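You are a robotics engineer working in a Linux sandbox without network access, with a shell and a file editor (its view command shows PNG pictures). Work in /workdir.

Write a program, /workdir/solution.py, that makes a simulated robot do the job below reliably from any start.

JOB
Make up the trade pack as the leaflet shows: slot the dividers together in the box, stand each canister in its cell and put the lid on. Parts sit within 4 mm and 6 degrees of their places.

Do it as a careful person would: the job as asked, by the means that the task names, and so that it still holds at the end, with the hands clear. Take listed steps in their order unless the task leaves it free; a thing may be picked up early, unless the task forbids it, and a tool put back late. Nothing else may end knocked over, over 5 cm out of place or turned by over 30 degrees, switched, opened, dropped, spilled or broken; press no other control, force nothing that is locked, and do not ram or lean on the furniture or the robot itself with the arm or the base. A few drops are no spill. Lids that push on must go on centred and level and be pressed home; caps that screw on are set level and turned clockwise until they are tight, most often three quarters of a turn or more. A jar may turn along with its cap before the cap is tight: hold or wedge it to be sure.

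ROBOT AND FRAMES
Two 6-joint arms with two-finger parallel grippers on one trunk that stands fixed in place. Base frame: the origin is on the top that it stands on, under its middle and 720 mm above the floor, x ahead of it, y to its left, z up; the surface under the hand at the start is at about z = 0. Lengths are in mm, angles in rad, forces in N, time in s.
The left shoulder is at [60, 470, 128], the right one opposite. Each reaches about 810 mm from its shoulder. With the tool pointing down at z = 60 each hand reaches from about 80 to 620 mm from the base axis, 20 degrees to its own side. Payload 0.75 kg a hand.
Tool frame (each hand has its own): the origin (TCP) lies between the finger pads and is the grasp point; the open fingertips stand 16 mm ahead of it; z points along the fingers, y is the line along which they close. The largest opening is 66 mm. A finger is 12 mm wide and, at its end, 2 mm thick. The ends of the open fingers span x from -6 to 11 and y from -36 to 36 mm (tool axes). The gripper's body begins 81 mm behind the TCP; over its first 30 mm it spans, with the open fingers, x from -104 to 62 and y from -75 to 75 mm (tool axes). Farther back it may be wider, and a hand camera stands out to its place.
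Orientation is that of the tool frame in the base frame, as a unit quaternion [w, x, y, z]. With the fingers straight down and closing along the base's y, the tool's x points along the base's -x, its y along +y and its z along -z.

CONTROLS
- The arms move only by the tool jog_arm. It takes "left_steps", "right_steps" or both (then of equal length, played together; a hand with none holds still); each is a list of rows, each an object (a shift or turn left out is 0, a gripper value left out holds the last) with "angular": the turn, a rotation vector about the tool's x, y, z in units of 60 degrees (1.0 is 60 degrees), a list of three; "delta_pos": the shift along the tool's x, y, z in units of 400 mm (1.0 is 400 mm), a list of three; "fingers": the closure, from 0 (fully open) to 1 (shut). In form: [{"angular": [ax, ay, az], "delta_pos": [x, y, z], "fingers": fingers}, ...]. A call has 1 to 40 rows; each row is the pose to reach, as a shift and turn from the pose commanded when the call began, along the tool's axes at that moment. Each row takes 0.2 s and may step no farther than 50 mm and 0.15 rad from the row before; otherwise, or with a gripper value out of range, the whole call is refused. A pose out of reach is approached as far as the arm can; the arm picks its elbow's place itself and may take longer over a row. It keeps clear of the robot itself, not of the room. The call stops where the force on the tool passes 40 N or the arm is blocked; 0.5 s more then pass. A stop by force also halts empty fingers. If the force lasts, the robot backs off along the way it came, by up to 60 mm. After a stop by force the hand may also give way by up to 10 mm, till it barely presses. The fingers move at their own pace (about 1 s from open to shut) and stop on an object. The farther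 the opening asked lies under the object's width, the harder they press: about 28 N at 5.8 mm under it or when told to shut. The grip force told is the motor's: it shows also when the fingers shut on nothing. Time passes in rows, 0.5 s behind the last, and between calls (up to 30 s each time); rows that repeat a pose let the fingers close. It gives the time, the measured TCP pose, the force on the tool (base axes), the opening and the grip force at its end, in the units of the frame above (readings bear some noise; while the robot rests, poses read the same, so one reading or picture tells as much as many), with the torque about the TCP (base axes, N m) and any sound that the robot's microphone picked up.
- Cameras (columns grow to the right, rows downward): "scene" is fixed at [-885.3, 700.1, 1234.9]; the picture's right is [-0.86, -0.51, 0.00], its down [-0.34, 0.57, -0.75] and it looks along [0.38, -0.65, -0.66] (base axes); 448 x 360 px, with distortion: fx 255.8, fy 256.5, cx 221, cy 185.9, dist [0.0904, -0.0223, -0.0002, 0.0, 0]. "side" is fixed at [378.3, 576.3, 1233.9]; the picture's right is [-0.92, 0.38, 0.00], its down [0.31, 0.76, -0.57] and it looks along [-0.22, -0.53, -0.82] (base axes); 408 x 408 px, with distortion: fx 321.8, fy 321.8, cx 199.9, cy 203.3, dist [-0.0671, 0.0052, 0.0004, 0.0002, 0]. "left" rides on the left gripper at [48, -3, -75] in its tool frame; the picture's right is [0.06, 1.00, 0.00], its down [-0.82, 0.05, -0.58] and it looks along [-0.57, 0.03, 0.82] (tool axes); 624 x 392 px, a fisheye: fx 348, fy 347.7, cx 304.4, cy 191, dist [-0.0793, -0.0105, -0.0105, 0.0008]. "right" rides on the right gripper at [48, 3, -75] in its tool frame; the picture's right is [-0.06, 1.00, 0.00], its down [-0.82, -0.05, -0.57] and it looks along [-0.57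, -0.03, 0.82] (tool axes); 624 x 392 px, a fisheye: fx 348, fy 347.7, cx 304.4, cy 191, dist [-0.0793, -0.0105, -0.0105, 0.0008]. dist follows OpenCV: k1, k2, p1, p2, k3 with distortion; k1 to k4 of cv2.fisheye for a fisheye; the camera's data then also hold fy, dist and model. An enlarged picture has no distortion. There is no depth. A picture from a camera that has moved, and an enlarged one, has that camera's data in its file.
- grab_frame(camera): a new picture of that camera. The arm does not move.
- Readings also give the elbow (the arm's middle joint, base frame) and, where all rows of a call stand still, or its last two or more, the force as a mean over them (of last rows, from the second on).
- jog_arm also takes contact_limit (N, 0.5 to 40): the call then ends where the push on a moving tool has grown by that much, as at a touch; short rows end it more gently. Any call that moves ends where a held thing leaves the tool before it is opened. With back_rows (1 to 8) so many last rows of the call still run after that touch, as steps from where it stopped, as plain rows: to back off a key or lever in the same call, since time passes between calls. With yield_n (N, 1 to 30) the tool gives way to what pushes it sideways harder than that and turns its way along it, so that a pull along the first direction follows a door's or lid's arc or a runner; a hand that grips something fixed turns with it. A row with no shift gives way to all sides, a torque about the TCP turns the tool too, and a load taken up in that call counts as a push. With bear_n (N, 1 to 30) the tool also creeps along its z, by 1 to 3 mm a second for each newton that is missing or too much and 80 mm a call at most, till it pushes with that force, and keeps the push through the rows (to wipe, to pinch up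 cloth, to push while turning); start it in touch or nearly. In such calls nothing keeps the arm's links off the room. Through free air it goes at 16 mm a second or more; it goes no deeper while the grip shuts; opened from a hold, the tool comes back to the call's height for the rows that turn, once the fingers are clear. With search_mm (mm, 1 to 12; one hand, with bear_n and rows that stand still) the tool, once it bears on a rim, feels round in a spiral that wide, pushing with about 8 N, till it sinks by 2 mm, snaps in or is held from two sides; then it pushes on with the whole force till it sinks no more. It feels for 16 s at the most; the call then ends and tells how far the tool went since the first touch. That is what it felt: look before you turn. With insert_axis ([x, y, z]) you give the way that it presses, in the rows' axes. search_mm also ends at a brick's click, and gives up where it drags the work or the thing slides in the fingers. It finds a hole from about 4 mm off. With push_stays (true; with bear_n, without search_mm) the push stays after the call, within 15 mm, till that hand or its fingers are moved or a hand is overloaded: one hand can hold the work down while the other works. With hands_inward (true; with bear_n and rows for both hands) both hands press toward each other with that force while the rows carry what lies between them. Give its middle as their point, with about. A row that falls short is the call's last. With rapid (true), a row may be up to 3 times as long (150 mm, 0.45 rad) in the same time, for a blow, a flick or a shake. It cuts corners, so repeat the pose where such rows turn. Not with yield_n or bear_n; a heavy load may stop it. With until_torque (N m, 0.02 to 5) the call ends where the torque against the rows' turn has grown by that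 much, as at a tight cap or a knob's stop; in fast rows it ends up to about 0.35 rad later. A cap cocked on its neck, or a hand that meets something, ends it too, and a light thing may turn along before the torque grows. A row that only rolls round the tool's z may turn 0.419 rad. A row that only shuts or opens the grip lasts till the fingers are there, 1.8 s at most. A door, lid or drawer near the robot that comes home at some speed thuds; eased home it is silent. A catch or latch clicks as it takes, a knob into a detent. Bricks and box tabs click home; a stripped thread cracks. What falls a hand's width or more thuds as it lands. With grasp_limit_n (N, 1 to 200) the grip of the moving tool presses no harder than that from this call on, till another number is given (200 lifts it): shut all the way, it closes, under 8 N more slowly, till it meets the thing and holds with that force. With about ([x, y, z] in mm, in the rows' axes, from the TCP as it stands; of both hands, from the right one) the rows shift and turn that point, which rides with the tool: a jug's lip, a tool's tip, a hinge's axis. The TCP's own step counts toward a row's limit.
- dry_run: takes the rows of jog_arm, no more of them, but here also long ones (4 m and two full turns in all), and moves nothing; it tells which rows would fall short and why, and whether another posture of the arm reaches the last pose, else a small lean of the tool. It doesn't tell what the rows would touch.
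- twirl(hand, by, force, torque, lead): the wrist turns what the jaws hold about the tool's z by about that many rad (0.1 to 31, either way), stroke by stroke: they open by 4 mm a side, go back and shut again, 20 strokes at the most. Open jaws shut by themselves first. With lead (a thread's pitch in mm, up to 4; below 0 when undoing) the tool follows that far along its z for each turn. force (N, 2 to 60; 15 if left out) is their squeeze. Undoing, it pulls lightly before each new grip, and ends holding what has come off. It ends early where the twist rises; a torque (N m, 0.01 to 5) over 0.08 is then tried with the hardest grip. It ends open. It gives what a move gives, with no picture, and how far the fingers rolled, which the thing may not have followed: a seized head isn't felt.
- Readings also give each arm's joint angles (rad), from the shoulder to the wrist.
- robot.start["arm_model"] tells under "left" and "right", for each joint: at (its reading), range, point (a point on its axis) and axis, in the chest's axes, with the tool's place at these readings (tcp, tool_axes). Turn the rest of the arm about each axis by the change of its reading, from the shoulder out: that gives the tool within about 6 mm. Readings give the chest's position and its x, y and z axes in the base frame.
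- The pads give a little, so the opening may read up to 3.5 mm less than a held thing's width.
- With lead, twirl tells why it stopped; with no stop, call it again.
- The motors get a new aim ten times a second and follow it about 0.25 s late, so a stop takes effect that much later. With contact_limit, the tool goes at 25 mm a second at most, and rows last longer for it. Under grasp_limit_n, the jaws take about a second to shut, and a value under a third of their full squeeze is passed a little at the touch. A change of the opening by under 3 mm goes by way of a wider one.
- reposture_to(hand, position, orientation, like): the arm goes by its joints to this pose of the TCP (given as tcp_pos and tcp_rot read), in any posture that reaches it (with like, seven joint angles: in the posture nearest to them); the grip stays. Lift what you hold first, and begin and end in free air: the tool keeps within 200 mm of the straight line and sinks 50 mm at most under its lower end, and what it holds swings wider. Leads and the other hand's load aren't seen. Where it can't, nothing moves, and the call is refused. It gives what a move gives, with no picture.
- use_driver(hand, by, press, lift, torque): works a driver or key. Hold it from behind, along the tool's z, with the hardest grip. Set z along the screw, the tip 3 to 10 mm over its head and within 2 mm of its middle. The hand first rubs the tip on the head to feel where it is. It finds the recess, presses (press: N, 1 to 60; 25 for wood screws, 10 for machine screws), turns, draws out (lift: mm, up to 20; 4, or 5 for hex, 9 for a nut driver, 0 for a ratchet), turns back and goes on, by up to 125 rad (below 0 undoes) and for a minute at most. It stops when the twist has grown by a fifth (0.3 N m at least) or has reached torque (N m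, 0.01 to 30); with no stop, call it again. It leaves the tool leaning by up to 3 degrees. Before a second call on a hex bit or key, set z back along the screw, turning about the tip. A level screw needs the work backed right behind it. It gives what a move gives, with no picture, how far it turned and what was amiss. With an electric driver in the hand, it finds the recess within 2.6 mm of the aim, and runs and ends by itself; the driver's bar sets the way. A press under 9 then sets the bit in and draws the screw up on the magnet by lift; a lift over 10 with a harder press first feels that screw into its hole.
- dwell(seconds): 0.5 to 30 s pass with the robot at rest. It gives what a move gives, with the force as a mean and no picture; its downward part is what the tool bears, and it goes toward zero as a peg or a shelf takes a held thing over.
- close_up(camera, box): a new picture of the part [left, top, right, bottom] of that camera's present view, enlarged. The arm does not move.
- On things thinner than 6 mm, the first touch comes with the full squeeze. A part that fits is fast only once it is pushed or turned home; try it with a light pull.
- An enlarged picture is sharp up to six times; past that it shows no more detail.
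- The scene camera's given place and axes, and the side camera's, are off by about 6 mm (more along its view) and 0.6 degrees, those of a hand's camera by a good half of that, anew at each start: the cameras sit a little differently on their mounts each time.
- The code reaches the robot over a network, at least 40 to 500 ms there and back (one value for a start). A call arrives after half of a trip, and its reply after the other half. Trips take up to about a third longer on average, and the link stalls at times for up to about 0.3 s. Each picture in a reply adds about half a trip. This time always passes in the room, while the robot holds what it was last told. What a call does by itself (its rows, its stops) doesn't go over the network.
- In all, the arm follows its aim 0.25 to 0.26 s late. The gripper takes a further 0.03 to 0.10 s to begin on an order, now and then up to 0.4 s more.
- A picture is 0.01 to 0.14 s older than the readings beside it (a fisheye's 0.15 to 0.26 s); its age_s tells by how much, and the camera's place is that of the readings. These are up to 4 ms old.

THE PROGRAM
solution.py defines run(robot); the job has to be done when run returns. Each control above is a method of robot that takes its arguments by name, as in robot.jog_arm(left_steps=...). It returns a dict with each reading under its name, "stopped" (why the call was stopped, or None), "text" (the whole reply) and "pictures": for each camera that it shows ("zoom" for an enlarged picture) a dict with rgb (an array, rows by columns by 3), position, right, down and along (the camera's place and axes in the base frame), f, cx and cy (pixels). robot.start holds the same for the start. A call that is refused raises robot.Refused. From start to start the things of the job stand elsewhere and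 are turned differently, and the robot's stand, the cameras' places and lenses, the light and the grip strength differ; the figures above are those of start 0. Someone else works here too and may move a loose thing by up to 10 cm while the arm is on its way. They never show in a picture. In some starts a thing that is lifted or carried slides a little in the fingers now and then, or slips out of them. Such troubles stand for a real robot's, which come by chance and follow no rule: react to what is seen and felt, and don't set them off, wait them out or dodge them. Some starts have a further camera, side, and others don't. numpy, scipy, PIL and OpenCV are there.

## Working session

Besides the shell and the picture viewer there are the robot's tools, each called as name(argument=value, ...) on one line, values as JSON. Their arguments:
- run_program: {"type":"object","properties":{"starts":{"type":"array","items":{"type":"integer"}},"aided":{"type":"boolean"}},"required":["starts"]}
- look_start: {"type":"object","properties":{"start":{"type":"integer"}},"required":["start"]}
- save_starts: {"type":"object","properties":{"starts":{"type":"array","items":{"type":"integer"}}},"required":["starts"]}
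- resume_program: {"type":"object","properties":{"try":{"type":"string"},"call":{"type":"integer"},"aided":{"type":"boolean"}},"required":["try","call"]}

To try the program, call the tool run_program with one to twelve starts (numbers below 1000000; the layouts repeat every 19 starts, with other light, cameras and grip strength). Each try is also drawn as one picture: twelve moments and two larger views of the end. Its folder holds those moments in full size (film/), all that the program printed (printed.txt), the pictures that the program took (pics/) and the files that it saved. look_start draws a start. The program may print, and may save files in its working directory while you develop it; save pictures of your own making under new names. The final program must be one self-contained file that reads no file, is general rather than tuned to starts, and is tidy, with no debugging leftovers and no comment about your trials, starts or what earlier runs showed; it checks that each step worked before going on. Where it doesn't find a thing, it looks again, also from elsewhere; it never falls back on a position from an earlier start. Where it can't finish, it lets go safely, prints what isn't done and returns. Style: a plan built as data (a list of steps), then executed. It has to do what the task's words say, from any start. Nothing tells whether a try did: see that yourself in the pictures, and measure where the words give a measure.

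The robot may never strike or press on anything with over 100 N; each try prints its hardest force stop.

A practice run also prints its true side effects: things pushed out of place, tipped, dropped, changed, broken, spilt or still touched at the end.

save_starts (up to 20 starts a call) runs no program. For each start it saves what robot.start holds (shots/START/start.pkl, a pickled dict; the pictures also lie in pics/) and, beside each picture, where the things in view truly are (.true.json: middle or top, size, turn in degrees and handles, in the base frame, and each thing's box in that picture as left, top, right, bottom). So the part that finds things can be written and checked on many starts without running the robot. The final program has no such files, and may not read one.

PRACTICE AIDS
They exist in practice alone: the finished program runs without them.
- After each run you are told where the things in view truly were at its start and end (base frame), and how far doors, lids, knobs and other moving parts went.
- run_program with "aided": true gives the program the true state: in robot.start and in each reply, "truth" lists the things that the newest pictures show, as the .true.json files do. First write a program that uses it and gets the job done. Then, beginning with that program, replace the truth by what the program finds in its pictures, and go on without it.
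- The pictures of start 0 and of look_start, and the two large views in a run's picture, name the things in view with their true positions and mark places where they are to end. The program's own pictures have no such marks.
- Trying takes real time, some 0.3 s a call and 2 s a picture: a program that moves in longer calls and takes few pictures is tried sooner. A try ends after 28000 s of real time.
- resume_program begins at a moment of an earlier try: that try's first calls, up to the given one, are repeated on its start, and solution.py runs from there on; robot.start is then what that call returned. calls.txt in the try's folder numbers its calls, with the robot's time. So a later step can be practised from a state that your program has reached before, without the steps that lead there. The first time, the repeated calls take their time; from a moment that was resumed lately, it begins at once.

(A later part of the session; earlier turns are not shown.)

run_program(starts=[307,308,309,310,311,312,313,314,315,316,317,318])

```text
start 307: the program ran to its end; ended at 729 s after 351 calls; force stops 0; side effects: none; picture: runs/016_start307/film.png
truly, at the start (base frame, mm): trade box middle [212.0, -27.0, 29.0], turned 94.0 degrees; long divider middle [244.0, 201.0, 40.0], turned -66.0 degrees; short divider middle [203.0, 182.0, 40.0], turned -66.0 degrees; short divider middle [162.0, 164.0, 40.0], turned -66.0 degrees; red canister middle [322.0, -23.0, 47.0], turned -70.0 degrees; red canister middle [85.0, -326.0, 47.0], turned -58.0 degrees; yellow canister middle [257.0, -221.0, 47.0], turned -22.0 degrees; yellow canister middle [321.0, -114.0, 47.0], turned -67.0 degrees; blue canister middle [226.0, -319.0, 47.0], turned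 -173.0 degrees; blue canister middle [180.0, -201.0, 47.0], turned -81.0 degrees; trade box lid middle [399.0, -344.0, 42.0], turned 108.0 degrees; divider rack middle [203.0, 182.0, 12.0], turned -66.0 degrees; leaflet middle [555.0, 6.0, 133.0], turned -95.0 degrees
truly, at the end (base frame, mm): trade box middle [215.0, -25.0, 29.0], turned 95.0 degrees; long divider middle [215.0, -25.0, 38.0], turned -85.0 degrees; short divider middle [217.0, -47.0, 38.0], turned 5.0 degrees; short divider middle [214.0, -3.0, 38.0], turned 5.0 degrees; red canister middle [190.0, 19.0, 51.0], turned -81.0 degrees; red canister middle [241.0, -66.0, 51.0], turned -86.0 degrees; yellow canister middle [237.0, -22.0, 51.0], turned -19.0 degrees; yellow canister middle [193.0, -27.0, 51.0], turned -78.0 degrees; blue canister middle [234.0, 24.0, 51.0], turned -168.0 degrees; blue canister middle [197.0, -71.0, 51.0], turned -105.0 degrees; trade box lid middle [215.0, -24.0, 85.0], turned 95.0 degrees; divider rack middle [204.0, 182.0, 12.0], turned -66.0 degrees
Setback (slot in the first short divider): it, or the box, does not show where it should.
The trade pack is made up.

start 308: the program ran to its end; ended at 603 s after 343 calls; force stops 0; side effects: none; picture: runs/016_start308/film.png
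truly, at the start (base frame, mm): trade box middle [282.0, 26.0, 29.0], turned -107.0 degrees; long divider middle [324.0, 217.0, 40.0], turned -111.0 degrees; short divider middle [282.0, 232.0, 40.0], turned -111.0 degrees; short divider middle [240.0, 248.0, 40.0], turned -111.0 degrees; red canister middle [152.0, -58.0, 47.0], turned -73.0 degrees; red canister middle [130.0, -355.0, 47.0], turned 175.0 degrees; yellow canister middle [158.0, 91.0, 47.0], turned -76.0 degrees; yellow canister middle [221.0, -247.0, 47.0], turned -142.0 degrees; blue canister middle [388.0, 53.0, 47.0], turned -81.0 degrees; blue canister middle [329.0, -125.0, 47.0], turned 23.0 degrees; trade box lid middle [381.0, -275.0, 42.0], turned 146.0 degrees; divider rack middle [282.0, 232.0, 12.0], turned -111.0 degrees; leaflet middle [537.0, 136.0, 133.0], turned -88.0 degrees
truly, at the end (base frame, mm): trade box middle [284.0, 26.0, 29.0], turned -107.0 degrees; long divider middle [284.0, 26.0, 38.0], turned -107.0 degrees; short divider middle [291.0, 47.0, 38.0], turned -17.0 degrees; short divider middle [277.0, 5.0, 38.0], turned -17.0 degrees; red canister middle [276.0, 75.0, 51.0], turned -60.0 degrees; red canister middle [292.0, -22.0, 51.0], turned 142.0 degrees; yellow canister middle [263.0, 33.0, 51.0], turned -65.0 degrees; yellow canister middle [306.0, 20.0, 51.0], turned -86.0 degrees; blue canister middle [250.0, -11.0, 51.0], turned -84.0 degrees; blue canister middle [320.0, 63.0, 51.0], turned 5.0 degrees; trade box lid middle [285.0, 26.0, 85.0], turned -107.0 degrees; divider rack middle [285.0, 231.0, 12.0], turned -111.0 degrees; leaflet middle [537.0, 136.0, 133.0], turned -88.0 degrees
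The trade pack is made up.

start 309: the program ran to its end; ended at 548 s after 307 calls; force stops 0; side effects: none; picture: runs/016_start309/film.png
truly, at the start (base frame, mm): trade box middle [218.0, 18.0, 29.0], turned -77.0 degrees; long divider middle [420.0, 174.0, 40.0], turned -83.0 degrees; short divider middle [375.0, 168.0, 40.0], turned -83.0 degrees; short divider middle [331.0, 163.0, 40.0], turned -83.0 degrees; red canister middle [169.0, 143.0, 47.0], turned -64.0 degrees; red canister middle [350.0, -254.0, 47.0], turned -3.0 degrees; yellow canister middle [421.0, -107.0, 47.0], turned 81.0 degrees; yellow canister middle [314.0, -170.0, 47.0], turned 31.0 degrees; blue canister middle [236.0, -214.0, 47.0], turned 111.0 degrees; blue canister middle [122.0, -185.0, 47.0], turned 174.0 degrees; trade box lid middle [523.0, -212.0, 42.0], turned -96.0 degrees; divider rack middle [375.0, 168.0, 12.0], turned -83.0 degrees; leaflet middle [594.0, 160.0, 133.0], turned -90.0 degrees
truly, at the end (base frame, mm): trade box middle [221.0, 16.0, 29.0], turned -76.0 degrees; long divider middle [222.0, 16.0, 38.0], turned -76.0 degrees; short divider middle [227.0, -6.0, 38.0], turned 14.0 degrees; short divider middle [216.0, 38.0, 38.0], turned 14.0 degrees; red canister middle [190.0, 54.0, 51.0], turned -19.0 degrees; red canister middle [253.0, -23.0, 51.0], turned 26.0 degrees; yellow canister middle [243.0, 21.0, 51.0], turned 96.0 degrees; yellow canister middle [200.0, 11.0, 51.0], turned 43.0 degrees; blue canister middle [232.0, 66.0, 51.0], turned 113.0 degrees; blue canister middle [211.0, -33.0, 51.0], turned 159.0 degrees; trade box lid middle [223.0, 15.0, 85.0], turned -76.0 degrees; divider rack middle [376.0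, 168.0, 12.0], turned -83.0 degrees
The trade pack is made up.

start 310: the program ran to its end; ended at 718 s after 365 calls; force stops 0; side effects: none; picture: runs/016_start310/film.png
truly, at the start (base frame, mm): trade box middle [268.0, 49.0, 29.0], turned 81.0 degrees; long divider middle [334.0, 265.0, 40.0], turned -92.0 degrees; short divider middle [289.0, 266.0, 40.0], turned -92.0 degrees; short divider middle [244.0, 267.0, 40.0], turned -92.0 degrees; red canister middle [209.0, -259.0, 47.0], turned 170.0 degrees; red canister middle [121.0, 6.0, 47.0], turned -104.0 degrees; yellow canister middle [123.0, 166.0, 47.0], turned -161.0 degrees; yellow canister middle [108.0, -66.0, 47.0], turned -93.0 degrees; blue canister middle [-2.0, -117.0, 47.0], turned 108.0 degrees; blue canister middle [247.0, -103.0, 47.0], turned 170.0 degrees; trade box lid middle [419.0, -114.0, 42.0], turned -170.0 degrees; leaflet middle [487.0, 210.0, 133.0], turned -91.0 degrees; divider rack middle [289.0, 266.0, 12.0], turned -92.0 degrees
truly, at the end (base frame, mm): trade box middle [210.0, 20.0, 29.0], turned 102.0 degrees; long divider middle [211.0, 20.0, 38.0], turned -78.0 degrees; short divider middle [206.0, 42.0, 38.0], turned 12.0 degrees; short divider middle [215.0, -2.0, 38.0], turned 12.0 degrees; red canister middle [178.0, 60.0, 51.0], turned 166.0 degrees; red canister middle [242.0, -20.0, 51.0], turned -109.0 degrees; yellow canister middle [188.0, 15.0, 51.0], turned 150.0 degrees; yellow canister middle [233.0, 24.0, 51.0], turned -156.0 degrees; blue canister middle [197.0, -30.0, 51.0], turned 105.0 degrees; blue canister middle [223.0, 69.0, 51.0], turned 166.0 degrees; trade box lid middle [210.0, 20.0, 85.0], turned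 102.0 degrees; divider rack middle [292.0, 266.0, 12.0], turned -91.0 degrees; leaflet middle [487.0, 210.0, 133.0], turned -91.0 degrees
Setback (bring the box within reach of both hands): it is not where it was.
The trade pack is made up.

start 311: the program ran to its end; ended at 637 s after 341 calls; force stops 0; side effects: none; picture: runs/016_start311/film.png
truly, at the start (base frame, mm): trade box middle [173.0, 36.0, 29.0], turned 89.0 degrees; long divider middle [227.0, 211.0, 40.0], turned -127.0 degrees; short divider middle [191.0, 238.0, 40.0], turned -127.0 degrees; short divider middle [155.0, 265.0, 40.0], turned -127.0 degrees; red canister middle [109.0, -147.0, 47.0], turned -158.0 degrees; red canister middle [151.0, -76.0, 47.0], turned -171.0 degrees; yellow canister middle [278.0, -322.0, 47.0], turned -25.0 degrees; yellow canister middle [98.0, -311.0, 47.0], turned -149.0 degrees; blue canister middle [480.0, -97.0, 47.0], turned 134.0 degrees; blue canister middle [190.0, -196.0, 47.0], turned -63.0 degrees; trade box lid middle [306.0, -182.0, 42.0], turned -77.0 degrees; leaflet middle [431.0, 195.0, 133.0], turned -93.0 degrees; divider rack middle [191.0, 238.0, 12.0], turned -127.0 degrees
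truly, at the end (base frame, mm): trade box middle [173.0, 32.0, 29.0], turned 90.0 degrees; long divider middle [173.0, 32.0, 38.0], turned -90.0 degrees; short divider middle [173.0, 55.0, 38.0], turned 0.0 degrees; short divider middle [173.0, 10.0, 38.0], turned 0.0 degrees; red canister middle [197.0, -13.0, 51.0], turned 172.0 degrees; red canister middle [152.0, 78.0, 51.0], turned -141.0 degrees; yellow canister middle [196.0, 31.0, 51.0], turned -8.0 degrees; yellow canister middle [152.0, 34.0, 51.0], turned -177.0 degrees; blue canister middle [196.0, 79.0, 51.0], turned 91.0 degrees; blue canister middle [151.0, -11.0, 51.0], turned -76.0 degrees; trade box lid middle [174.0, 32.0, 85.0], turned -90.0 degrees; divider rack middle [193.0, 236.0, 12.0], turned -127.0 degrees; leaflet middle [431.0, 195.0, 133.0], turned -93.0 degrees
The trade pack is made up.

start 312: the program ran to its end; ended at 655 s after 356 calls; force stops 0; side effects: none; picture: runs/016_start312/film.png
truly, at the start (base frame, mm): trade box middle [251.0, 120.0, 29.0], turned 2.0 degrees; long divider middle [298.0, 310.0, 40.0], turned -96.0 degrees; short divider middle [253.0, 315.0, 40.0], turned -96.0 degrees; short divider middle [208.0, 319.0, 40.0], turned -96.0 degrees; red canister middle [264.0, -125.0, 47.0], turned 57.0 degrees; red canister middle [125.0, -9.0, 47.0], turned 55.0 degrees; yellow canister middle [380.0, -171.0, 47.0], turned -118.0 degrees; yellow canister middle [343.0, -76.0, 47.0], turned 102.0 degrees; blue canister middle [411.0, -243.0, 47.0], turned -142.0 degrees; blue canister middle [251.0, -3.0, 47.0], turned 63.0 degrees; trade box lid middle [90.0, -241.0, 42.0], turned -97.0 degrees; leaflet middle [531.0, 104.0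, 133.0], turned -105.0 degrees; divider rack middle [253.0, 315.0, 12.0], turned -96.0 degrees
truly, at the end (base frame, mm): trade box middle [244.0, -5.0, 29.0], turned 2.0 degrees; long divider middle [244.0, -5.0, 38.0], turned 2.0 degrees; short divider middle [267.0, -4.0, 38.0], turned -88.0 degrees; short divider middle [222.0, -6.0, 38.0], turned -88.0 degrees; red canister middle [200.0, -29.0, 51.0], turned 136.0 degrees; red canister middle [288.0, 20.0, 51.0], turned 47.0 degrees; yellow canister middle [245.0, -29.0, 51.0], turned -144.0 degrees; yellow canister middle [245.0, 17.0, 51.0], turned 94.0 degrees; blue canister middle [291.0, -26.0, 51.0], turned -122.0 degrees; blue canister middle [199.0, 16.0, 51.0], turned 129.0 degrees; trade box lid middle [244.0, -4.0, 85.0], turned -178.0 degrees; divider rack middle [255.0, 315.0, 12.0], turned -96.0 degrees
The trade pack is made up.

start 313: the program ran to its end; ended at 612 s after 341 calls; force stops 0; side effects: none; picture: runs/016_start313/film.png
truly, at the start (base frame, mm): trade box middle [277.0, 76.0, 29.0], turned -22.0 degrees; long divider middle [450.0, 244.0, 40.0], turned -120.0 degrees; short divider middle [411.0, 267.0, 40.0], turned -120.0 degrees; short divider middle [373.0, 290.0, 40.0], turned -120.0 degrees; red canister middle [337.0, -268.0, 47.0], turned 71.0 degrees; red canister middle [336.0, -359.0, 47.0], turned 0.0 degrees; yellow canister middle [114.0, -223.0, 47.0], turned 26.0 degrees; yellow canister middle [138.0, -84.0, 47.0], turned -3.0 degrees; blue canister middle [414.0, 98.0, 47.0], turned 100.0 degrees; blue canister middle [489.0, 39.0, 47.0], turned 147.0 degrees; trade box lid middle [514.0, -210.0, 42.0], turned 49.0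 degrees; divider rack middle [411.0, 267.0, 12.0], turned -120.0 degrees; leaflet middle [631.0, 121.0, 133.0], turned -90.0 degrees
truly, at the end (base frame, mm): trade box middle [231.0, 1.0, 29.0], turned -22.0 degrees; long divider middle [232.0, 1.0, 38.0], turned 158.0 degrees; short divider middle [211.0, 9.0, 38.0], turned 68.0 degrees; short divider middle [252.0, -7.0, 38.0], turned -113.0 degrees; red canister middle [282.0, 6.0, 51.0], turned 63.0 degrees; red canister middle [181.0, -3.0, 51.0], turned 97.0 degrees; yellow canister middle [223.0, -19.0, 51.0], turned 60.0 degrees; yellow canister middle [240.0, 22.0, 51.0], turned 33.0 degrees; blue canister middle [199.0, 39.0, 51.0], turned 77.0 degrees; blue canister middle [264.0, -36.0, 51.0], turned 123.0 degrees; trade box lid middle [232.0, 0.0, 85.0], turned 158.0 degrees; divider rack middle [411.0, 268.0, 12.0], turned -120.0 degrees
Setback (put the lid on): it is not where it was.
The trade pack is made up.

start 314: the program ran to its end; ended at 658 s after 343 calls; force stops 0; side effects: none; picture: runs/016_start314/film.png
truly, at the start (base frame, mm): trade box middle [292.0, -18.0, 29.0], turned 27.0 degrees; long divider middle [265.0, 178.0, 40.0], turned -102.0 degrees; short divider middle [221.0, 187.0, 40.0], turned -102.0 degrees; short divider middle [176.0, 196.0, 40.0], turned -102.0 degrees; red canister middle [225.0, -294.0, 47.0], turned 152.0 degrees; red canister middle [130.0, -275.0, 47.0], turned 108.0 degrees; yellow canister middle [152.0, -123.0, 47.0], turned -129.0 degrees; yellow canister middle [168.0, 47.0, 47.0], turned 104.0 degrees; blue canister middle [177.0, -392.0, 47.0], turned -140.0 degrees; blue canister middle [292.0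, -179.0, 47.0], turned -30.0 degrees; trade box lid middle [434.0, -325.0, 42.0], turned -123.0 degrees; divider rack middle [221.0, 187.0, 12.0], turned -102.0 degrees; leaflet middle [494.0, 60.0, 133.0], turned -90.0 degrees
truly, at the end (base frame, mm): trade box middle [295.0, -17.0, 29.0], turned 27.0 degrees; long divider middle [295.0, -17.0, 38.0], turned -153.0 degrees; short divider middle [276.0, -27.0, 38.0], turned -63.0 degrees; short divider middle [316.0, -7.0, 38.0], turned -64.0 degrees; red canister middle [265.0, -57.0, 51.0], turned 178.0 degrees; red canister middle [326.0, 23.0, 51.0], turned 102.0 degrees; yellow canister middle [285.0, 2.0, 51.0], turned -133.0 degrees; yellow canister middle [305.0, -37.0, 51.0], turned 96.0 degrees; blue canister middle [245.0, -18.0, 51.0], turned -100.0 degrees; blue canister middle [345.0, -17.0, 51.0], turned 176.0 degrees; trade box lid middle [296.0, -17.0, 85.0], turned -154.0 degrees; divider rack middle [221.0, 187.0, 12.0], turned -102.0 degrees
The trade pack is made up.

start 315: the program ran to its end; ended at 551 s after 322 calls; force stops 0; side effects: none; picture: runs/016_start315/film.png
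truly, at the start (base frame, mm): trade box middle [288.0, 110.0, 29.0], turned 171.0 degrees; long divider middle [372.0, 325.0, 40.0], turned -87.0 degrees; short divider middle [327.0, 322.0, 40.0], turned -87.0 degrees; short divider middle [283.0, 320.0, 40.0], turned -87.0 degrees; red canister middle [151.0, -175.0, 47.0], turned -13.0 degrees; red canister middle [133.0, -25.0, 47.0], turned -85.0 degrees; yellow canister middle [226.0, -125.0, 47.0], turned 65.0 degrees; yellow canister middle [245.0, -208.0, 47.0], turned -151.0 degrees; blue canister middle [164.0, 192.0, 47.0], turned 3.0 degrees; blue canister middle [131.0, -331.0, 47.0], turned 110.0 degrees; trade box lid middle [511.0, -182.0, 42.0], turned -171.0 degrees; divider rack middle [327.0, 322.0, 12.0], turned -87.0 degrees; leaflet middle [529.0, 161.0, 133.0], turned -95.0 degrees
truly, at the end (base frame, mm): trade box middle [259.0, 0.0, 29.0], turned 171.0 degrees; long divider middle [259.0, 0.0, 38.0], turned -9.0 degrees; short divider middle [237.0, 3.0, 38.0], turned -99.0 degrees; short divider middle [282.0, -4.0, 38.0], turned -99.0 degrees; red canister middle [212.0, -14.0, 51.0], turned -54.0 degrees; red canister middle [308.0, 16.0, 51.0], turned -95.0 degrees; yellow canister middle [262.0, 23.0, 51.0], turned 41.0 degrees; yellow canister middle [255.0, -21.0, 51.0], turned -175.0 degrees; blue canister middle [219.0, 30.0, 51.0], turned 24.0 degrees; blue canister middle [300.0, -29.0, 51.0], turned 83.0 degrees; trade box lid middle [258.0, -1.0, 85.0], turned -9.0 degrees; divider rack middle [329.0, 322.0, 12.0], turned -87.0 degrees; leaflet middle [529.0, 161.0, 133.0], turned -95.0 degrees
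The trade pack is made up.

start 316: the program ran to its end; ended at 646 s after 318 calls; force stops 0; side effects: none; picture: runs/016_start316/film.png
truly, at the start (base frame, mm): trade box middle [264.0, 18.0, 29.0], turned 164.0 degrees; long divider middle [407.0, 213.0, 40.0], turned -94.0 degrees; short divider middle [362.0, 217.0, 40.0], turned -94.0 degrees; short divider middle [317.0, 220.0, 40.0], turned -94.0 degrees; red canister middle [336.0, -135.0, 47.0], turned 29.0 degrees; red canister middle [281.0, -322.0, 47.0], turned 110.0 degrees; yellow canister middle [406.0, -167.0, 47.0], turned 22.0 degrees; yellow canister middle [418.0, -65.0, 47.0], turned 172.0 degrees; blue canister middle [108.0, -148.0, 47.0], turned 6.0 degrees; blue canister middle [393.0, -318.0, 47.0], turned 34.0 degrees; trade box lid middle [549.0, -273.0, 42.0], turned 43.0 degrees; divider rack middle [362.0, 217.0, 12.0], turned -94.0 degrees; leaflet middle [644.0, 60.0, 133.0], turned -90.0 degrees
truly, at the end (base frame, mm): trade box middle [266.0, 19.0, 29.0], turned 163.0 degrees; long divider middle [267.0, 19.0, 38.0], turned -17.0 degrees; short divider middle [245.0, 25.0, 38.0], turned -107.0 degrees; short divider middle [288.0, 12.0, 38.0], turned -107.0 degrees; red canister middle [316.0, 27.0, 51.0], turned 16.0 degrees; red canister middle [216.0, 10.0, 51.0], turned -161.0 degrees; yellow canister middle [260.0, -2.0, 51.0], turned 112.0 degrees; yellow canister middle [273.0, 42.0, 51.0], turned 158.0 degrees; blue canister middle [230.0, 53.0, 51.0], turned -39.0 degrees; blue canister middle [302.0, -16.0, 51.0], turned 36.0 degrees; trade box lid middle [265.0, 18.0, 85.0], turned -17.0 degrees; divider rack middle [362.0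, 217.0, 12.0], turned -95.0 degrees
The trade pack is made up.

start 317: the program ran to its end; ended at 616 s after 351 calls; force stops 0; side effects: none; picture: runs/016_start317/film.png
truly, at the start (base frame, mm): trade box middle [379.0, 114.0, 29.0], turned 12.0 degrees; long divider middle [240.0, 200.0, 40.0], turned -102.0 degrees; short divider middle [196.0, 210.0, 40.0], turned -102.0 degrees; short divider middle [152.0, 219.0, 40.0], turned -102.0 degrees; red canister middle [321.0, -304.0, 47.0], turned -29.0 degrees; red canister middle [78.0, -266.0, 47.0], turned -176.0 degrees; yellow canister middle [103.0, -98.0, 47.0], turned -165.0 degrees; yellow canister middle [147.0, 35.0, 47.0], turned 178.0 degrees; blue canister middle [370.0, -13.0, 47.0], turned 88.0 degrees; blue canister middle [254.0, 54.0, 47.0], turned 38.0 degrees; trade box lid middle [335.0, -161.0, 42.0], turned -101.0 degrees; divider rack middle [196.0, 210.0, 12.0], turned -102.0 degrees; leaflet middle [581.0, 155.0, 133.0], turned -91.0 degrees
truly, at the end (base frame, mm): trade box middle [254.0, 0.0, 29.0], turned -9.0 degrees; long divider middle [254.0, 0.0, 38.0], turned -9.0 degrees; short divider middle [276.0, -3.0, 38.0], turned -99.0 degrees; short divider middle [232.0, 3.0, 38.0], turned -99.0 degrees; red canister middle [303.0, 16.0, 51.0], turned -23.0 degrees; red canister middle [207.0, -15.0, 51.0], turned -139.0 degrees; yellow canister middle [251.0, -22.0, 51.0], turned 142.0 degrees; yellow canister middle [258.0, 22.0, 51.0], turned -163.0 degrees; blue canister middle [214.0, 29.0, 51.0], turned -176.0 degrees; blue canister middle [295.0, -27.0, 51.0], turned -108.0 degrees; trade box lid middle [254.0, 0.0, 85.0], turned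 171.0 degrees; divider rack middle [198.0, 209.0, 12.0], turned -102.0 degrees
Setback (pack the second blue canister): it does not sit in its place.
The trade pack is made up.

start 318: the program ran to its end; ended at 646 s after 319 calls; force stops 0; side effects: none; picture: runs/016_start318/film.png
truly, at the start (base frame, mm): trade box middle [216.0, -124.0, 29.0], turned -86.0 degrees; long divider middle [397.0, 132.0, 40.0], turned -75.0 degrees; short divider middle [354.0, 121.0, 40.0], turned -75.0 degrees; short divider middle [310.0, 110.0, 40.0], turned -75.0 degrees; red canister middle [253.0, -390.0, 47.0], turned -86.0 degrees; red canister middle [522.0, -487.0, 47.0], turned 61.0 degrees; yellow canister middle [392.0, -49.0, 47.0], turned 112.0 degrees; yellow canister middle [269.0, -242.0, 47.0], turned -129.0 degrees; blue canister middle [224.0, 13.0, 47.0], turned 58.0 degrees; blue canister middle [400.0, -244.0, 47.0], turned -154.0 degrees; trade box lid middle [612.0, -305.0, 42.0], turned 107.0 degrees; divider rack middle [354.0, 121.0, 12.0], turned -75.0 degrees; leaflet middle [593.0, 91.0, 133.0], turned -78.0 degrees
truly, at the end (base frame, mm): trade box middle [169.0, -56.0, 29.0], turned -45.0 degrees; long divider middle [169.0, -56.0, 38.0], turned -45.0 degrees; short divider middle [185.0, -73.0, 38.0], turned -135.0 degrees; short divider middle [153.0, -40.0, 38.0], turned -135.0 degrees; red canister middle [123.0, -39.0, 51.0], turned -12.0 degrees; red canister middle [217.0, -72.0, 51.0], turned 60.0 degrees; yellow canister middle [186.0, -41.0, 51.0], turned 143.0 degrees; yellow canister middle [154.0, -72.0, 51.0], turned -83.0 degrees; blue canister middle [185.0, -104.0, 51.0], turned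 73.0 degrees; blue canister middle [154.0, -8.0, 51.0], turned -92.0 degrees; trade box lid middle [517.0, -310.0, 42.0], turned 106.0 degrees; leaflet middle [593.0, 91.0, 133.0], turned -78.0 degrees; divider rack middle [354.0, 121.0, 12.0], turned -75.0 degrees
Setback (put the lid on): it is not where it was.
Setback (put the lid on): there is no clear way.
Setback (put the lid on): there is no clear way.
Setback (put the lid on): there is no clear way.
Setback (put the lid on): there is no clear way.
Setback (put the lid on): there is no clear way.
Setback (take the hands clear): there is no clear way.
Setback (take the hands clear): there is no clear way.
Setback (take the hands clear): there is no clear way.
Setback (take the hands clear): there is no clear way.
Setback (take the hands clear): there is no clear way.
Setback (take the hands clear): there is no clear way.
Not done: put the lid on; take the hands clear.
```

View /workdir/runs/016_start318/film.png

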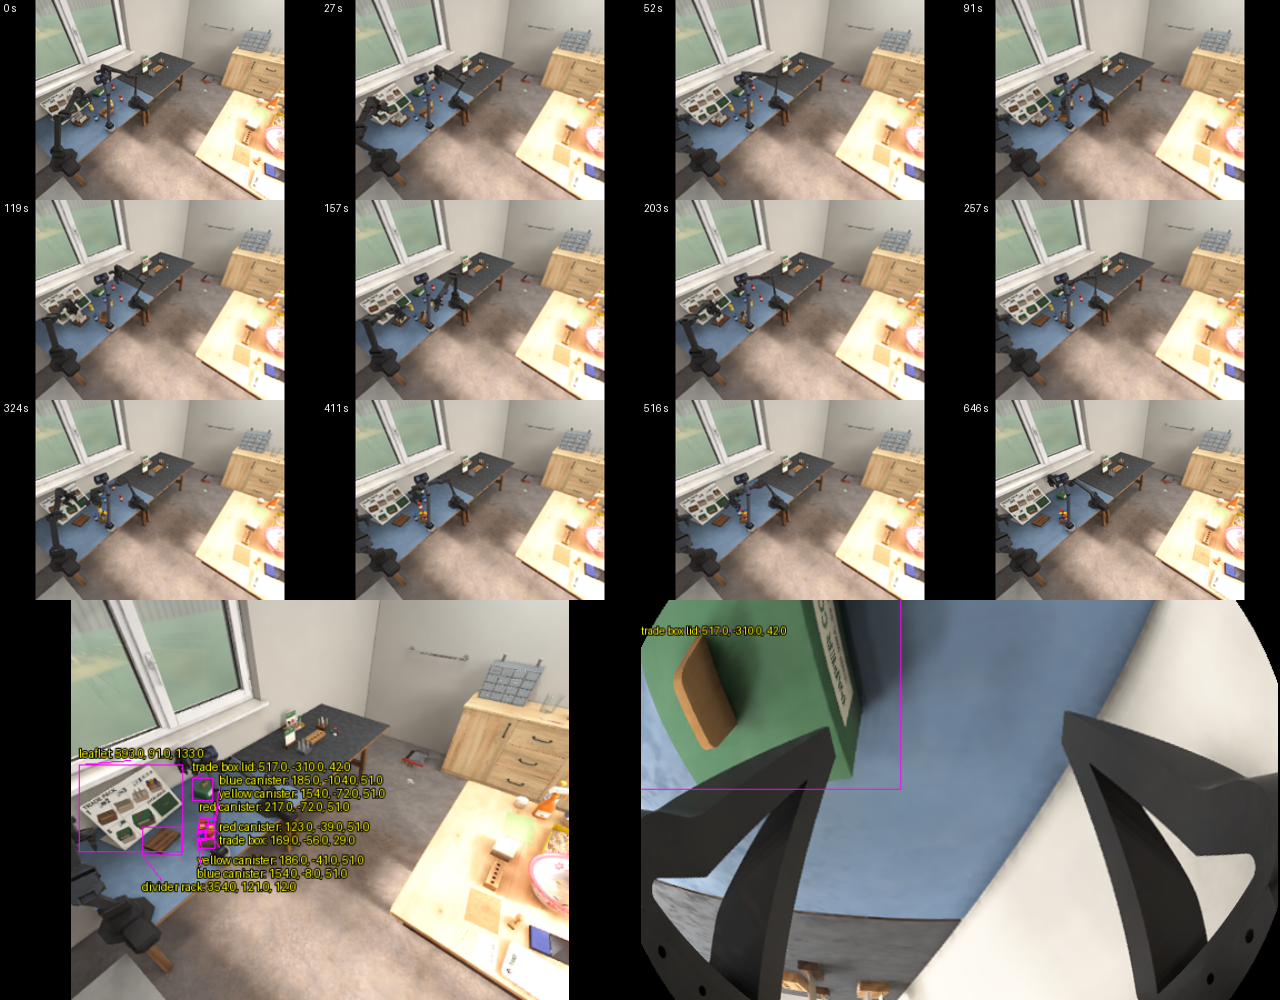

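```bash
cd /workdir && ls runs/016_start318 && tail -30 runs/016_start318/calls.txt | cut -c1-400 && wc -l src/*
```

```text
calls.txt
film
film.png
pics
printed.txt
solution.py
290 521.5 s grab_frame
291 524.9 s jog_arm
292 525.0 s close_up
293 525.4 s grab_frame
294 527.1 s jog_arm
295 527.3 s close_up
296 527.7 s grab_frame
297 529.7 s jog_arm
298 529.9 s close_up
299 530.2 s grab_frame
300 535.3 s jog_arm
301 535.5 s close_up
302 535.9 s grab_frame
303 542.4 s jog_arm
304 542.6 s close_up
305 542.9 s grab_frame
306 547.5 s jog_arm
307 550.1 s jog_arm
308 550.3 s close_up
309 550.6 s grab_frame
310 561.6 s jog_arm
311 561.7 s grab_frame
312 563.2 s jog_arm
313 568.4 s jog_arm
314 602.4 s jog_arm
315 602.5 s grab_frame
316 606.9 s jog_arm
317 641.1 s jog_arm
318 641.3 s grab_frame
319 646.4 s jog_arm
  169 src/10_geometry.py
  213 src/20_shapes.py
  325 src/30_vision.py
  247 src/40_arm.py
  128 src/45_survey.py
  298 src/50_bench.py
  380 src/60_packer.py
   45 src/70_plan.py
 1805 total
```

```bash
cd /workdir && cat src/50_bench.py
```

```text
# ---------------------------------------------------------------- looking and moving about

# Poses of the left hand (x, y, z, heading, lean); the right hand's mirror them.
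PARK = (250, 420, 290, -20, 0)
SURVEY = [(170, 400, 300, 0, 5), (230, 130, 260, 80, 0), (170, 220, 300, -10, 5),
          (200, 80, 250, -30, 5), (200, 300, 280, -80, 0), (260, 250, 280, -165, 0)]
SEARCH_STOPS = grid((50, 250, 450), (-400, -150, 150, 400), [40])
VANTAGES = grid(np.arange(-180, 180, 15) * DEG, np.array([0, 15, 25]) * DEG, (250, 310, 390, 480))
CRUISE = 122.0  # at this height a hand and its load pass over all that stands on the table
MARGIN = 14.0
STANDING_SLACK = slack(8, 4, 0.2, 0.1)
RIDING_SLACK = slack(1.0, 0.7, 0.5, 1.5)
HELD_SLACK = np.array([3, 0.6, 3, 1.0 * DEG, 3 * DEG, 1.0 * DEG])
SHOVES = [flat(x, y, 0, yaw * DEG) for x, y, yaw in (
    (14, 0, 0), (-14, 0, 0), (0, 14, 0), (0, -14, 0), (0, 0, 9), (0, 0, -9))]
SLIDES = [pose(PAD + (x, 0, z), turn((0, pitch * DEG, 0))) @ pose(-PAD) for x, z, pitch in (
    (0, 8, 0), (0, -8, 0), (8, 0, 0), (-8, 0, 0), (0, 3, 8), (0, 3, -8), (0, 16, 0), (0, 5, 17), (0, 5, -17))]


def posture(arm, x, y, z, heading, lean):
    return arm.kinematics.inverse(pose((x, arm.sign * y, z), pointing(arm.sign * heading * DEG, lean * DEG)))


def guesses(body):
    """Pairs of a body and where else it may be: shoved aside, slid in the fingers, or stuck above its seat."""
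    if body.parent is None:
        return [(body, pose(body.centre) @ T @ pose(-body.centre) @ body.local) for T in SHOVES]
    if body.carrier is body:
        return [(body, T @ body.local) for T in SLIDES]
    return [(body, raised(body.local, height)) for height in (8, 16, 25, 34, 68)] + guesses(body.carrier)


class Bench:
    """The robot, and what it knows of the things on its table."""

    def __init__(self, robot):
        self.robot = robot
        self.arms = [Arm(robot, side) for side in ("left", "right")]
        self.mast, self.leaflet = make_mast(), make_leaflet()
        self.box, self.lid, self.rack = make_box(), make_lid(), make_rack()
        self.canisters = [Canister(colour) for colour in ("red", "blue", "yellow") for _ in range(2)]
        self.parts = [*self.rack.riders, *self.canisters, self.lid]
        self.fixtures, self.missing = [self.mast], [self.box, self.lid, self.rack, *self.canisters]
        self.movables = [self.box, self.rack, *self.parts]

    @property
    def things(self):
        return [b for b in self.movables if b.carrier not in self.missing]

    @property
    def scene(self):
        return self.fixtures + self.things

    def other(self, arm):
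        return self.arms[arm is self.arms[0]]

    def free_arms(self, point, part=None):
        """The arms that hold nothing, or just this part, the one nearer to a point first."""
        arms = [arm for arm in self.arms if arm.held in (None, part)]
        return sorted(arms, key=lambda arm: norm(arm.kinematics.shoulder - point))

    # Looking

    def photograph(self, arm):
        return self.robot.grab_frame(camera=arm.side)["pictures"][arm.side]

    def look(self, arm, points=None):
        """A view from the hand's camera, enlarged to some points if any are given."""
        if points is None:
            picture, swivel = self.photograph(arm), np.eye(3)
        else:
            finder = View(arm.lens, None, arm.camera)
            low = (finder.size - finder.size.min()) // 2
            pixels = np.clip(finder.project(points), low, finder.size - low)
            side = int(np.clip(np.ptp(pixels, axis=0).max() + 30, 120, finder.size.min()))
            corner = np.clip((pixels.min(0) + pixels.max(0) - side) // 2, low, finder.size - low - side).astype(int)
            box = np.r_[corner, corner + side].tolist()
            picture = self.robot.close_up(camera=arm.side, box=box)["pictures"]["zoom"]
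            swivel = arm.mount[:3, :3].T @ arm.reading[:3, :3].T @ axes_of(picture)
        in_the_way = [b for a in self.arms for b in a.bodies if b is not arm.palm]
        view = View(picture, pose(rotation=swivel), arm.camera, arm.gains, in_the_way)
        view.arm, view.joints = arm, arm.angles
        view.call = call_number()  #dev
        return view

    def tune_camera(self, arm):
        """Finds how the camera sits on the hand, from where it shows the fingers, and its colour cast."""
        pictures = [arm.lens, self.photograph(arm)]
        gains = [g for g in map(white_balance, (p["rgb"] for p in pictures)) if g is not None]
        arm.gains = np.mean(gains, 0) if gains else arm.gains
        views = [View(p, None, arm.camera, arm.gains) for p in pictures]
        fit = Fit(views, arm.fingers, arm.fingers, {arm.camera: slack(5, 0.2)}, span=50)
        note("mount", to_twist(inv(arm.mount) @ arm.camera.local)[:3], *fit.support(), arm.gains)  #dev
        if fit.support()[0] < 0.3:
            arm.camera.local = arm.mount

    def survey(self):
        """Looks the table over with both hands; finds the things, and the joints' offsets from how the views agree."""
        views = []
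        for arm in self.arms:
            arm.follow([posture(arm, *PARK)])
            self.tune_camera(arm)
        for arm in self.arms:
            for stop in SURVEY:
                arm.follow([posture(arm, *stop)])
                views.append(self.look(arm))
                views[-1].attach(None)
            arm.follow([posture(arm, *PARK)])
        self.make_sense_of(views)

    def make_sense_of(self, views):
        self.leaflet.local = Ground(views).notch(*LEAFLET[:2])
        self.fixtures = [self.mast, self.leaflet]
        sightings = landmarks([self.box, self.lid, self.rack], views, self.fixtures)
        calibrate(self.arms, views, sightings)
        self.leaflet.local = Ground(views).notch(*LEAFLET[:2])
        for body in list(self.missing):
            nearby = TABLE_SPOTS[norm(TABLE_SPOTS - body.pose[:2, 3], axis=1) < 20]
            sighted = any(s.body is body for s in sightings)
            if sighted and find(body, views, self.scene, nearby) or find(body, views, self.scene):
                self.missing.remove(body)
        sightings = [Sighting(v, b, self.scene, slack(10, 3)) for v in views for b in self.things if b.parent is None]
        calibrate(self.arms, views, [s for s in sightings if s.support > 0.72 and s.count > 12])
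        ground = Ground(views)
        self.leaflet.local = ground.notch(*LEAFLET[:2])
        self.fixtures.append(make_wall(ground.far_edge() - 5))
        for arm in self.arms:
            arm.set_model(arm.q, arm.opening)
            note("offsets", arm.offsets / DEG)  #dev
        note("leaflet", self.leaflet.centre, ground.far_edge(), [b.name for b in self.missing])  #dev

    def locate(self, views, bodies, give=None):
        """Fits some bodies, their riders and the hands to fresh views; tells whether the views bear the bodies out.

        Where a body fits poorly, the fit is begun anew from where it may have slid or been shoved to.
        """
        snapshot(self, views, bodies, give)  #dev
        hands = {view.arm.tool: view.arm.doubt for view in views}
        loose = dict(hands)
        for body in bodies:
            loose.update({rider: RIDING_SLACK for rider in body.carrier.riders})
            loose[body.carrier] = HELD_SLACK if body.carrier.parent else level(STANDING_SLACK, body.carrier.pose)
        loose.update(give or {})
        extras = [f for f in loose if isinstance(f, Body) and f not in bodies]
        scene = list(dict.fromkeys(self.scene + bodies + extras))
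        old = {f: f.local for f in loose}

        def attempt(frame, local):
            frame.local = local
            fit = Fit(views, bodies, scene, loose, 32, extras)
            strain = sum(norm(to_twist(inv(old[hand]) @ hand.local) / hands[hand]) ** 2 for hand in hands)
            marks = np.array([np.mean(fit.support(b)[:2]) for b in bodies]) - min(0.005 * strain, 0.2)
            restore(old)
            return fit, marks

        best, marks = attempt(bodies[0], bodies[0].local)
        first = marks  #dev
        bar = marks.sum() + 0.08
        for guess in guesses(bodies[marks.argmin()]):
            if marks.min() > 0.68:
                break
            fit, new_marks = attempt(*guess)
            if new_marks.sum() > bar:
                best, marks, bar = fit, new_marks, new_marks.sum()
        restore(best.found)
        ratings = [(*best.support(b), Search(views, b, scene).agreement(b.pose)) for b in bodies]
        note("locate", *[f"{b.name} {s:.2f}/{w:.2f}/{n}/{a:.2f} {to_twist(inv(old[b]) @ b.local)[:3].round(1)}" for b, (s, w, n, a) in zip(bodies, ratings)], "tools", *[to_twist(inv(old[v.arm.tool]) @ v.arm.tool.local)[:3].round(1) for v in views], "" if first is marks else f"RETRIED {first}")  #dev
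        overlay(best, views)  #dev
        self.ratings = ratings, first  #dev
        if not all(share + 0.25 * max(agreement, 0.5) > 0.55 and worst > 0.25 and count >= 10 and agreement > -0.3
                   for share, worst, count, agreement in ratings):
            restore(old)
            return False
        for view in views:
            view.arm.adopt()
        self.missing = [b for b in self.missing if b not in bodies]
        return True

    def review(self, view, sure=None):
        """Notices things that are no longer where they were, and finds them again if the view shows them."""
        for body in self.things:
            if body.parent is None and body is not sure:
                (score,), (total,) = Search([view], body, self.scene).rate(body.pose[None])
                if total * norm(body.centre - view.pose[:3, 3]) ** 2 > 900 and score < 0.15 * total:
                    note("gone", body.name, body.centre, score / total)  #dev
                    self.missing.append(body)
        for body in list(self.missing):
            if find(body, [view], self.scene):
                self.missing.remove(body)

    def miss(self, body):
        if body not in self.missing:
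            self.missing.append(body)

    def seek(self):
        """Looks for the missing things from two sides, first where they last were, then all over the table."""
        for body in list(self.missing):
            last = np.r_[body.centre[:2], 40.0]
            for target in [last, *sorted(SEARCH_STOPS, key=lambda stop: norm(stop - last))]:
                views = []
                for view in self.glimpses(target, (np.pi / 4, -np.pi / 4), 390):
                    view.attach(None)
                    views.append(view)
                if find(body, views, self.scene, stances=body.stances):
                    self.missing.remove(body)
                    break

    def glimpses(self, target, bearings, distance):
        """Views of a point from along some lines in turn, by whichever empty hand can get them."""
        for bearing in bearings:
            for arm in self.free_arms(target):
                self.park(self.other(arm))
                if self.vantage(arm, target, bearing, distance):
                    yield self.look(arm)
                    break

    def vantage(self, arm, target, bearing, wanted=250):
        """Brings an empty hand to where its camera has a clear view of a point, best from along a given line."""
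        options = []
        for heading, lean, distance in VANTAGES:
            R = pointing(heading, lean)
            eye = target - distance * R @ arm.camera.local[:3, 2]
            q = arm.solve(pose(eye - R @ arm.camera.local[:3, 3], R))
            if q is not None and eye[2] > CRUISE + 70:
                off = abs(wrap(heading - bearing, np.pi))
                cost = (off / 0.6) ** 2 + abs(lean - 0.26) + abs(distance - wanted) / 150 + 0.15 * abs(q - arm.q).max()
                options.append((cost, q, eye))
        marks = target + grid((-30, 30), (-30, 30), (-20, 20))
        blockers = self.fixtures + self.other(arm).bodies[2:]
        for _, q, eye in sorted(options, key=lambda option: option[0]):
            hidden = np.min([b.depth(eye, unit(marks - eye)) for b in blockers], 0) < norm(marks - eye, axis=1)
            if hidden.mean() < 0.2 and self.gap(arm, q, OPEN) > MARGIN:
                if abs(q - arm.q).max() < 0.06 or self.travel(arm, q, OPEN):
                    return True
        return False

    # Moving

    def gap(self, arm, q, opening, load=(), without=(), alone=False):
        """How much room the arm and its load have at these joint angles."""
        points, radii = arm.points(q, opening, load)
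        low, high = points.min(0) - 90, points.max(0) + 90
        bodies = [(b, 0) for b in self.movables if b not in without and arm.tool not in b.chain()]
        bodies += [(b, 10) for b in self.fixtures] + [(b, 22) for b in self.other(arm).bodies if not alone]
        near = [(b, spare) for b, spare in bodies if norm(b.centre - np.clip(b.centre, low, high)) < b.reach]
        above_table = points[:2 * len(arm.finger_skin) + len(arm.palm_skin), 2].min()
        return min([50.0, above_table] + [(b.distance(points) - radii).min() - spare for b, spare in near])

    @staticmethod
    def passable(a, b, room):
        """Whether the way between two sets of joint angles is no tighter than its ends, or the margin."""
        count = 2 + int((abs(b - a) * (550, 550, 400, 200, 200, 110)).max() / 15)
        needed = min(MARGIN, room(a) - 2, room(b) - 2)
        return all(room(q) >= needed for q in np.linspace(a, b, count + 1)[1:-1])

    def ways_up(self, arm, q, room, load):
        """Joint angles, in order of preference, to which the arm can rise from q so as to clear all that stands."""
        T = arm.kinematics.forward(q)
        rise = max(0.0, CRUISE - arm.points(q, OPEN, load)[0][:, 2].min())
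        inward = unit((arm.kinematics.shoulder - T[:3, 3]) * (1, 1, 0))
        for back, more in ((0, 0), (30, 0), (60, 0), (0, 60), (110, 10), (60, 70), (170, 50), (250, 70)):
            for veer in np.array([0, 40, -40, 80, -80] if back else [0]) * DEG:
                high = arm.solve(pose(back * turn((0, 0, veer)) @ inward + (0, 0, rise + more)) @ T, 0.5)
                if high is not None and room(high) > 8 and self.passable(q, high, room):
                    yield high
                    break

    def travel(self, arm, goal, opening=None):
        """Takes the arm up, across and down to these joint angles; tells whether there was a way."""
        load = apply(arm.held.local, arm.held.skin) if arm.held else ()
        room = functools.partial(self.gap, arm, opening=max(arm.opening, opening or 0), load=load)
        ends = list(self.ways_up(arm, goal, room, load))
        for first in self.ways_up(arm, arm.q, room, load):
            for last in ends:
                if self.passable(first, last, room):
                    arm.grip = arm.grip if opening is None else opening
                    arm.trim = np.zeros(6) if abs(goal - arm.q).max() > 0.5 else arm.trim
                    if not arm.follow([first, last, goal], 25.0 if arm.held else 35.0):
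                        raise Trouble("the arm was stopped on its way")
                    return True
        return False

    def park(self, arm):
        q = posture(arm, *PARK)
        return abs(q - arm.q).max() < 0.06 or self.travel(arm, q, None if arm.held else OPEN)

    def approach(self, arm, poses, opening=None):
        """Travels to the first of some poses, with the other arm out of the way of them all."""
        stops = [arm.solve(T, 1.0) for T in poses]
        if any(q is None for q in stops):
            raise Trouble("it is out of reach")
        room = functools.partial(self.gap, arm, opening=OPEN, without=self.movables)
        crowded = any(room(q) < room(q, alone=True) for q in stops)
        if crowded or not self.travel(arm, stops[0], opening):
            if not (self.park(self.other(arm)) and self.travel(arm, stops[0], opening)):
                raise Trouble("there is no clear way")
```

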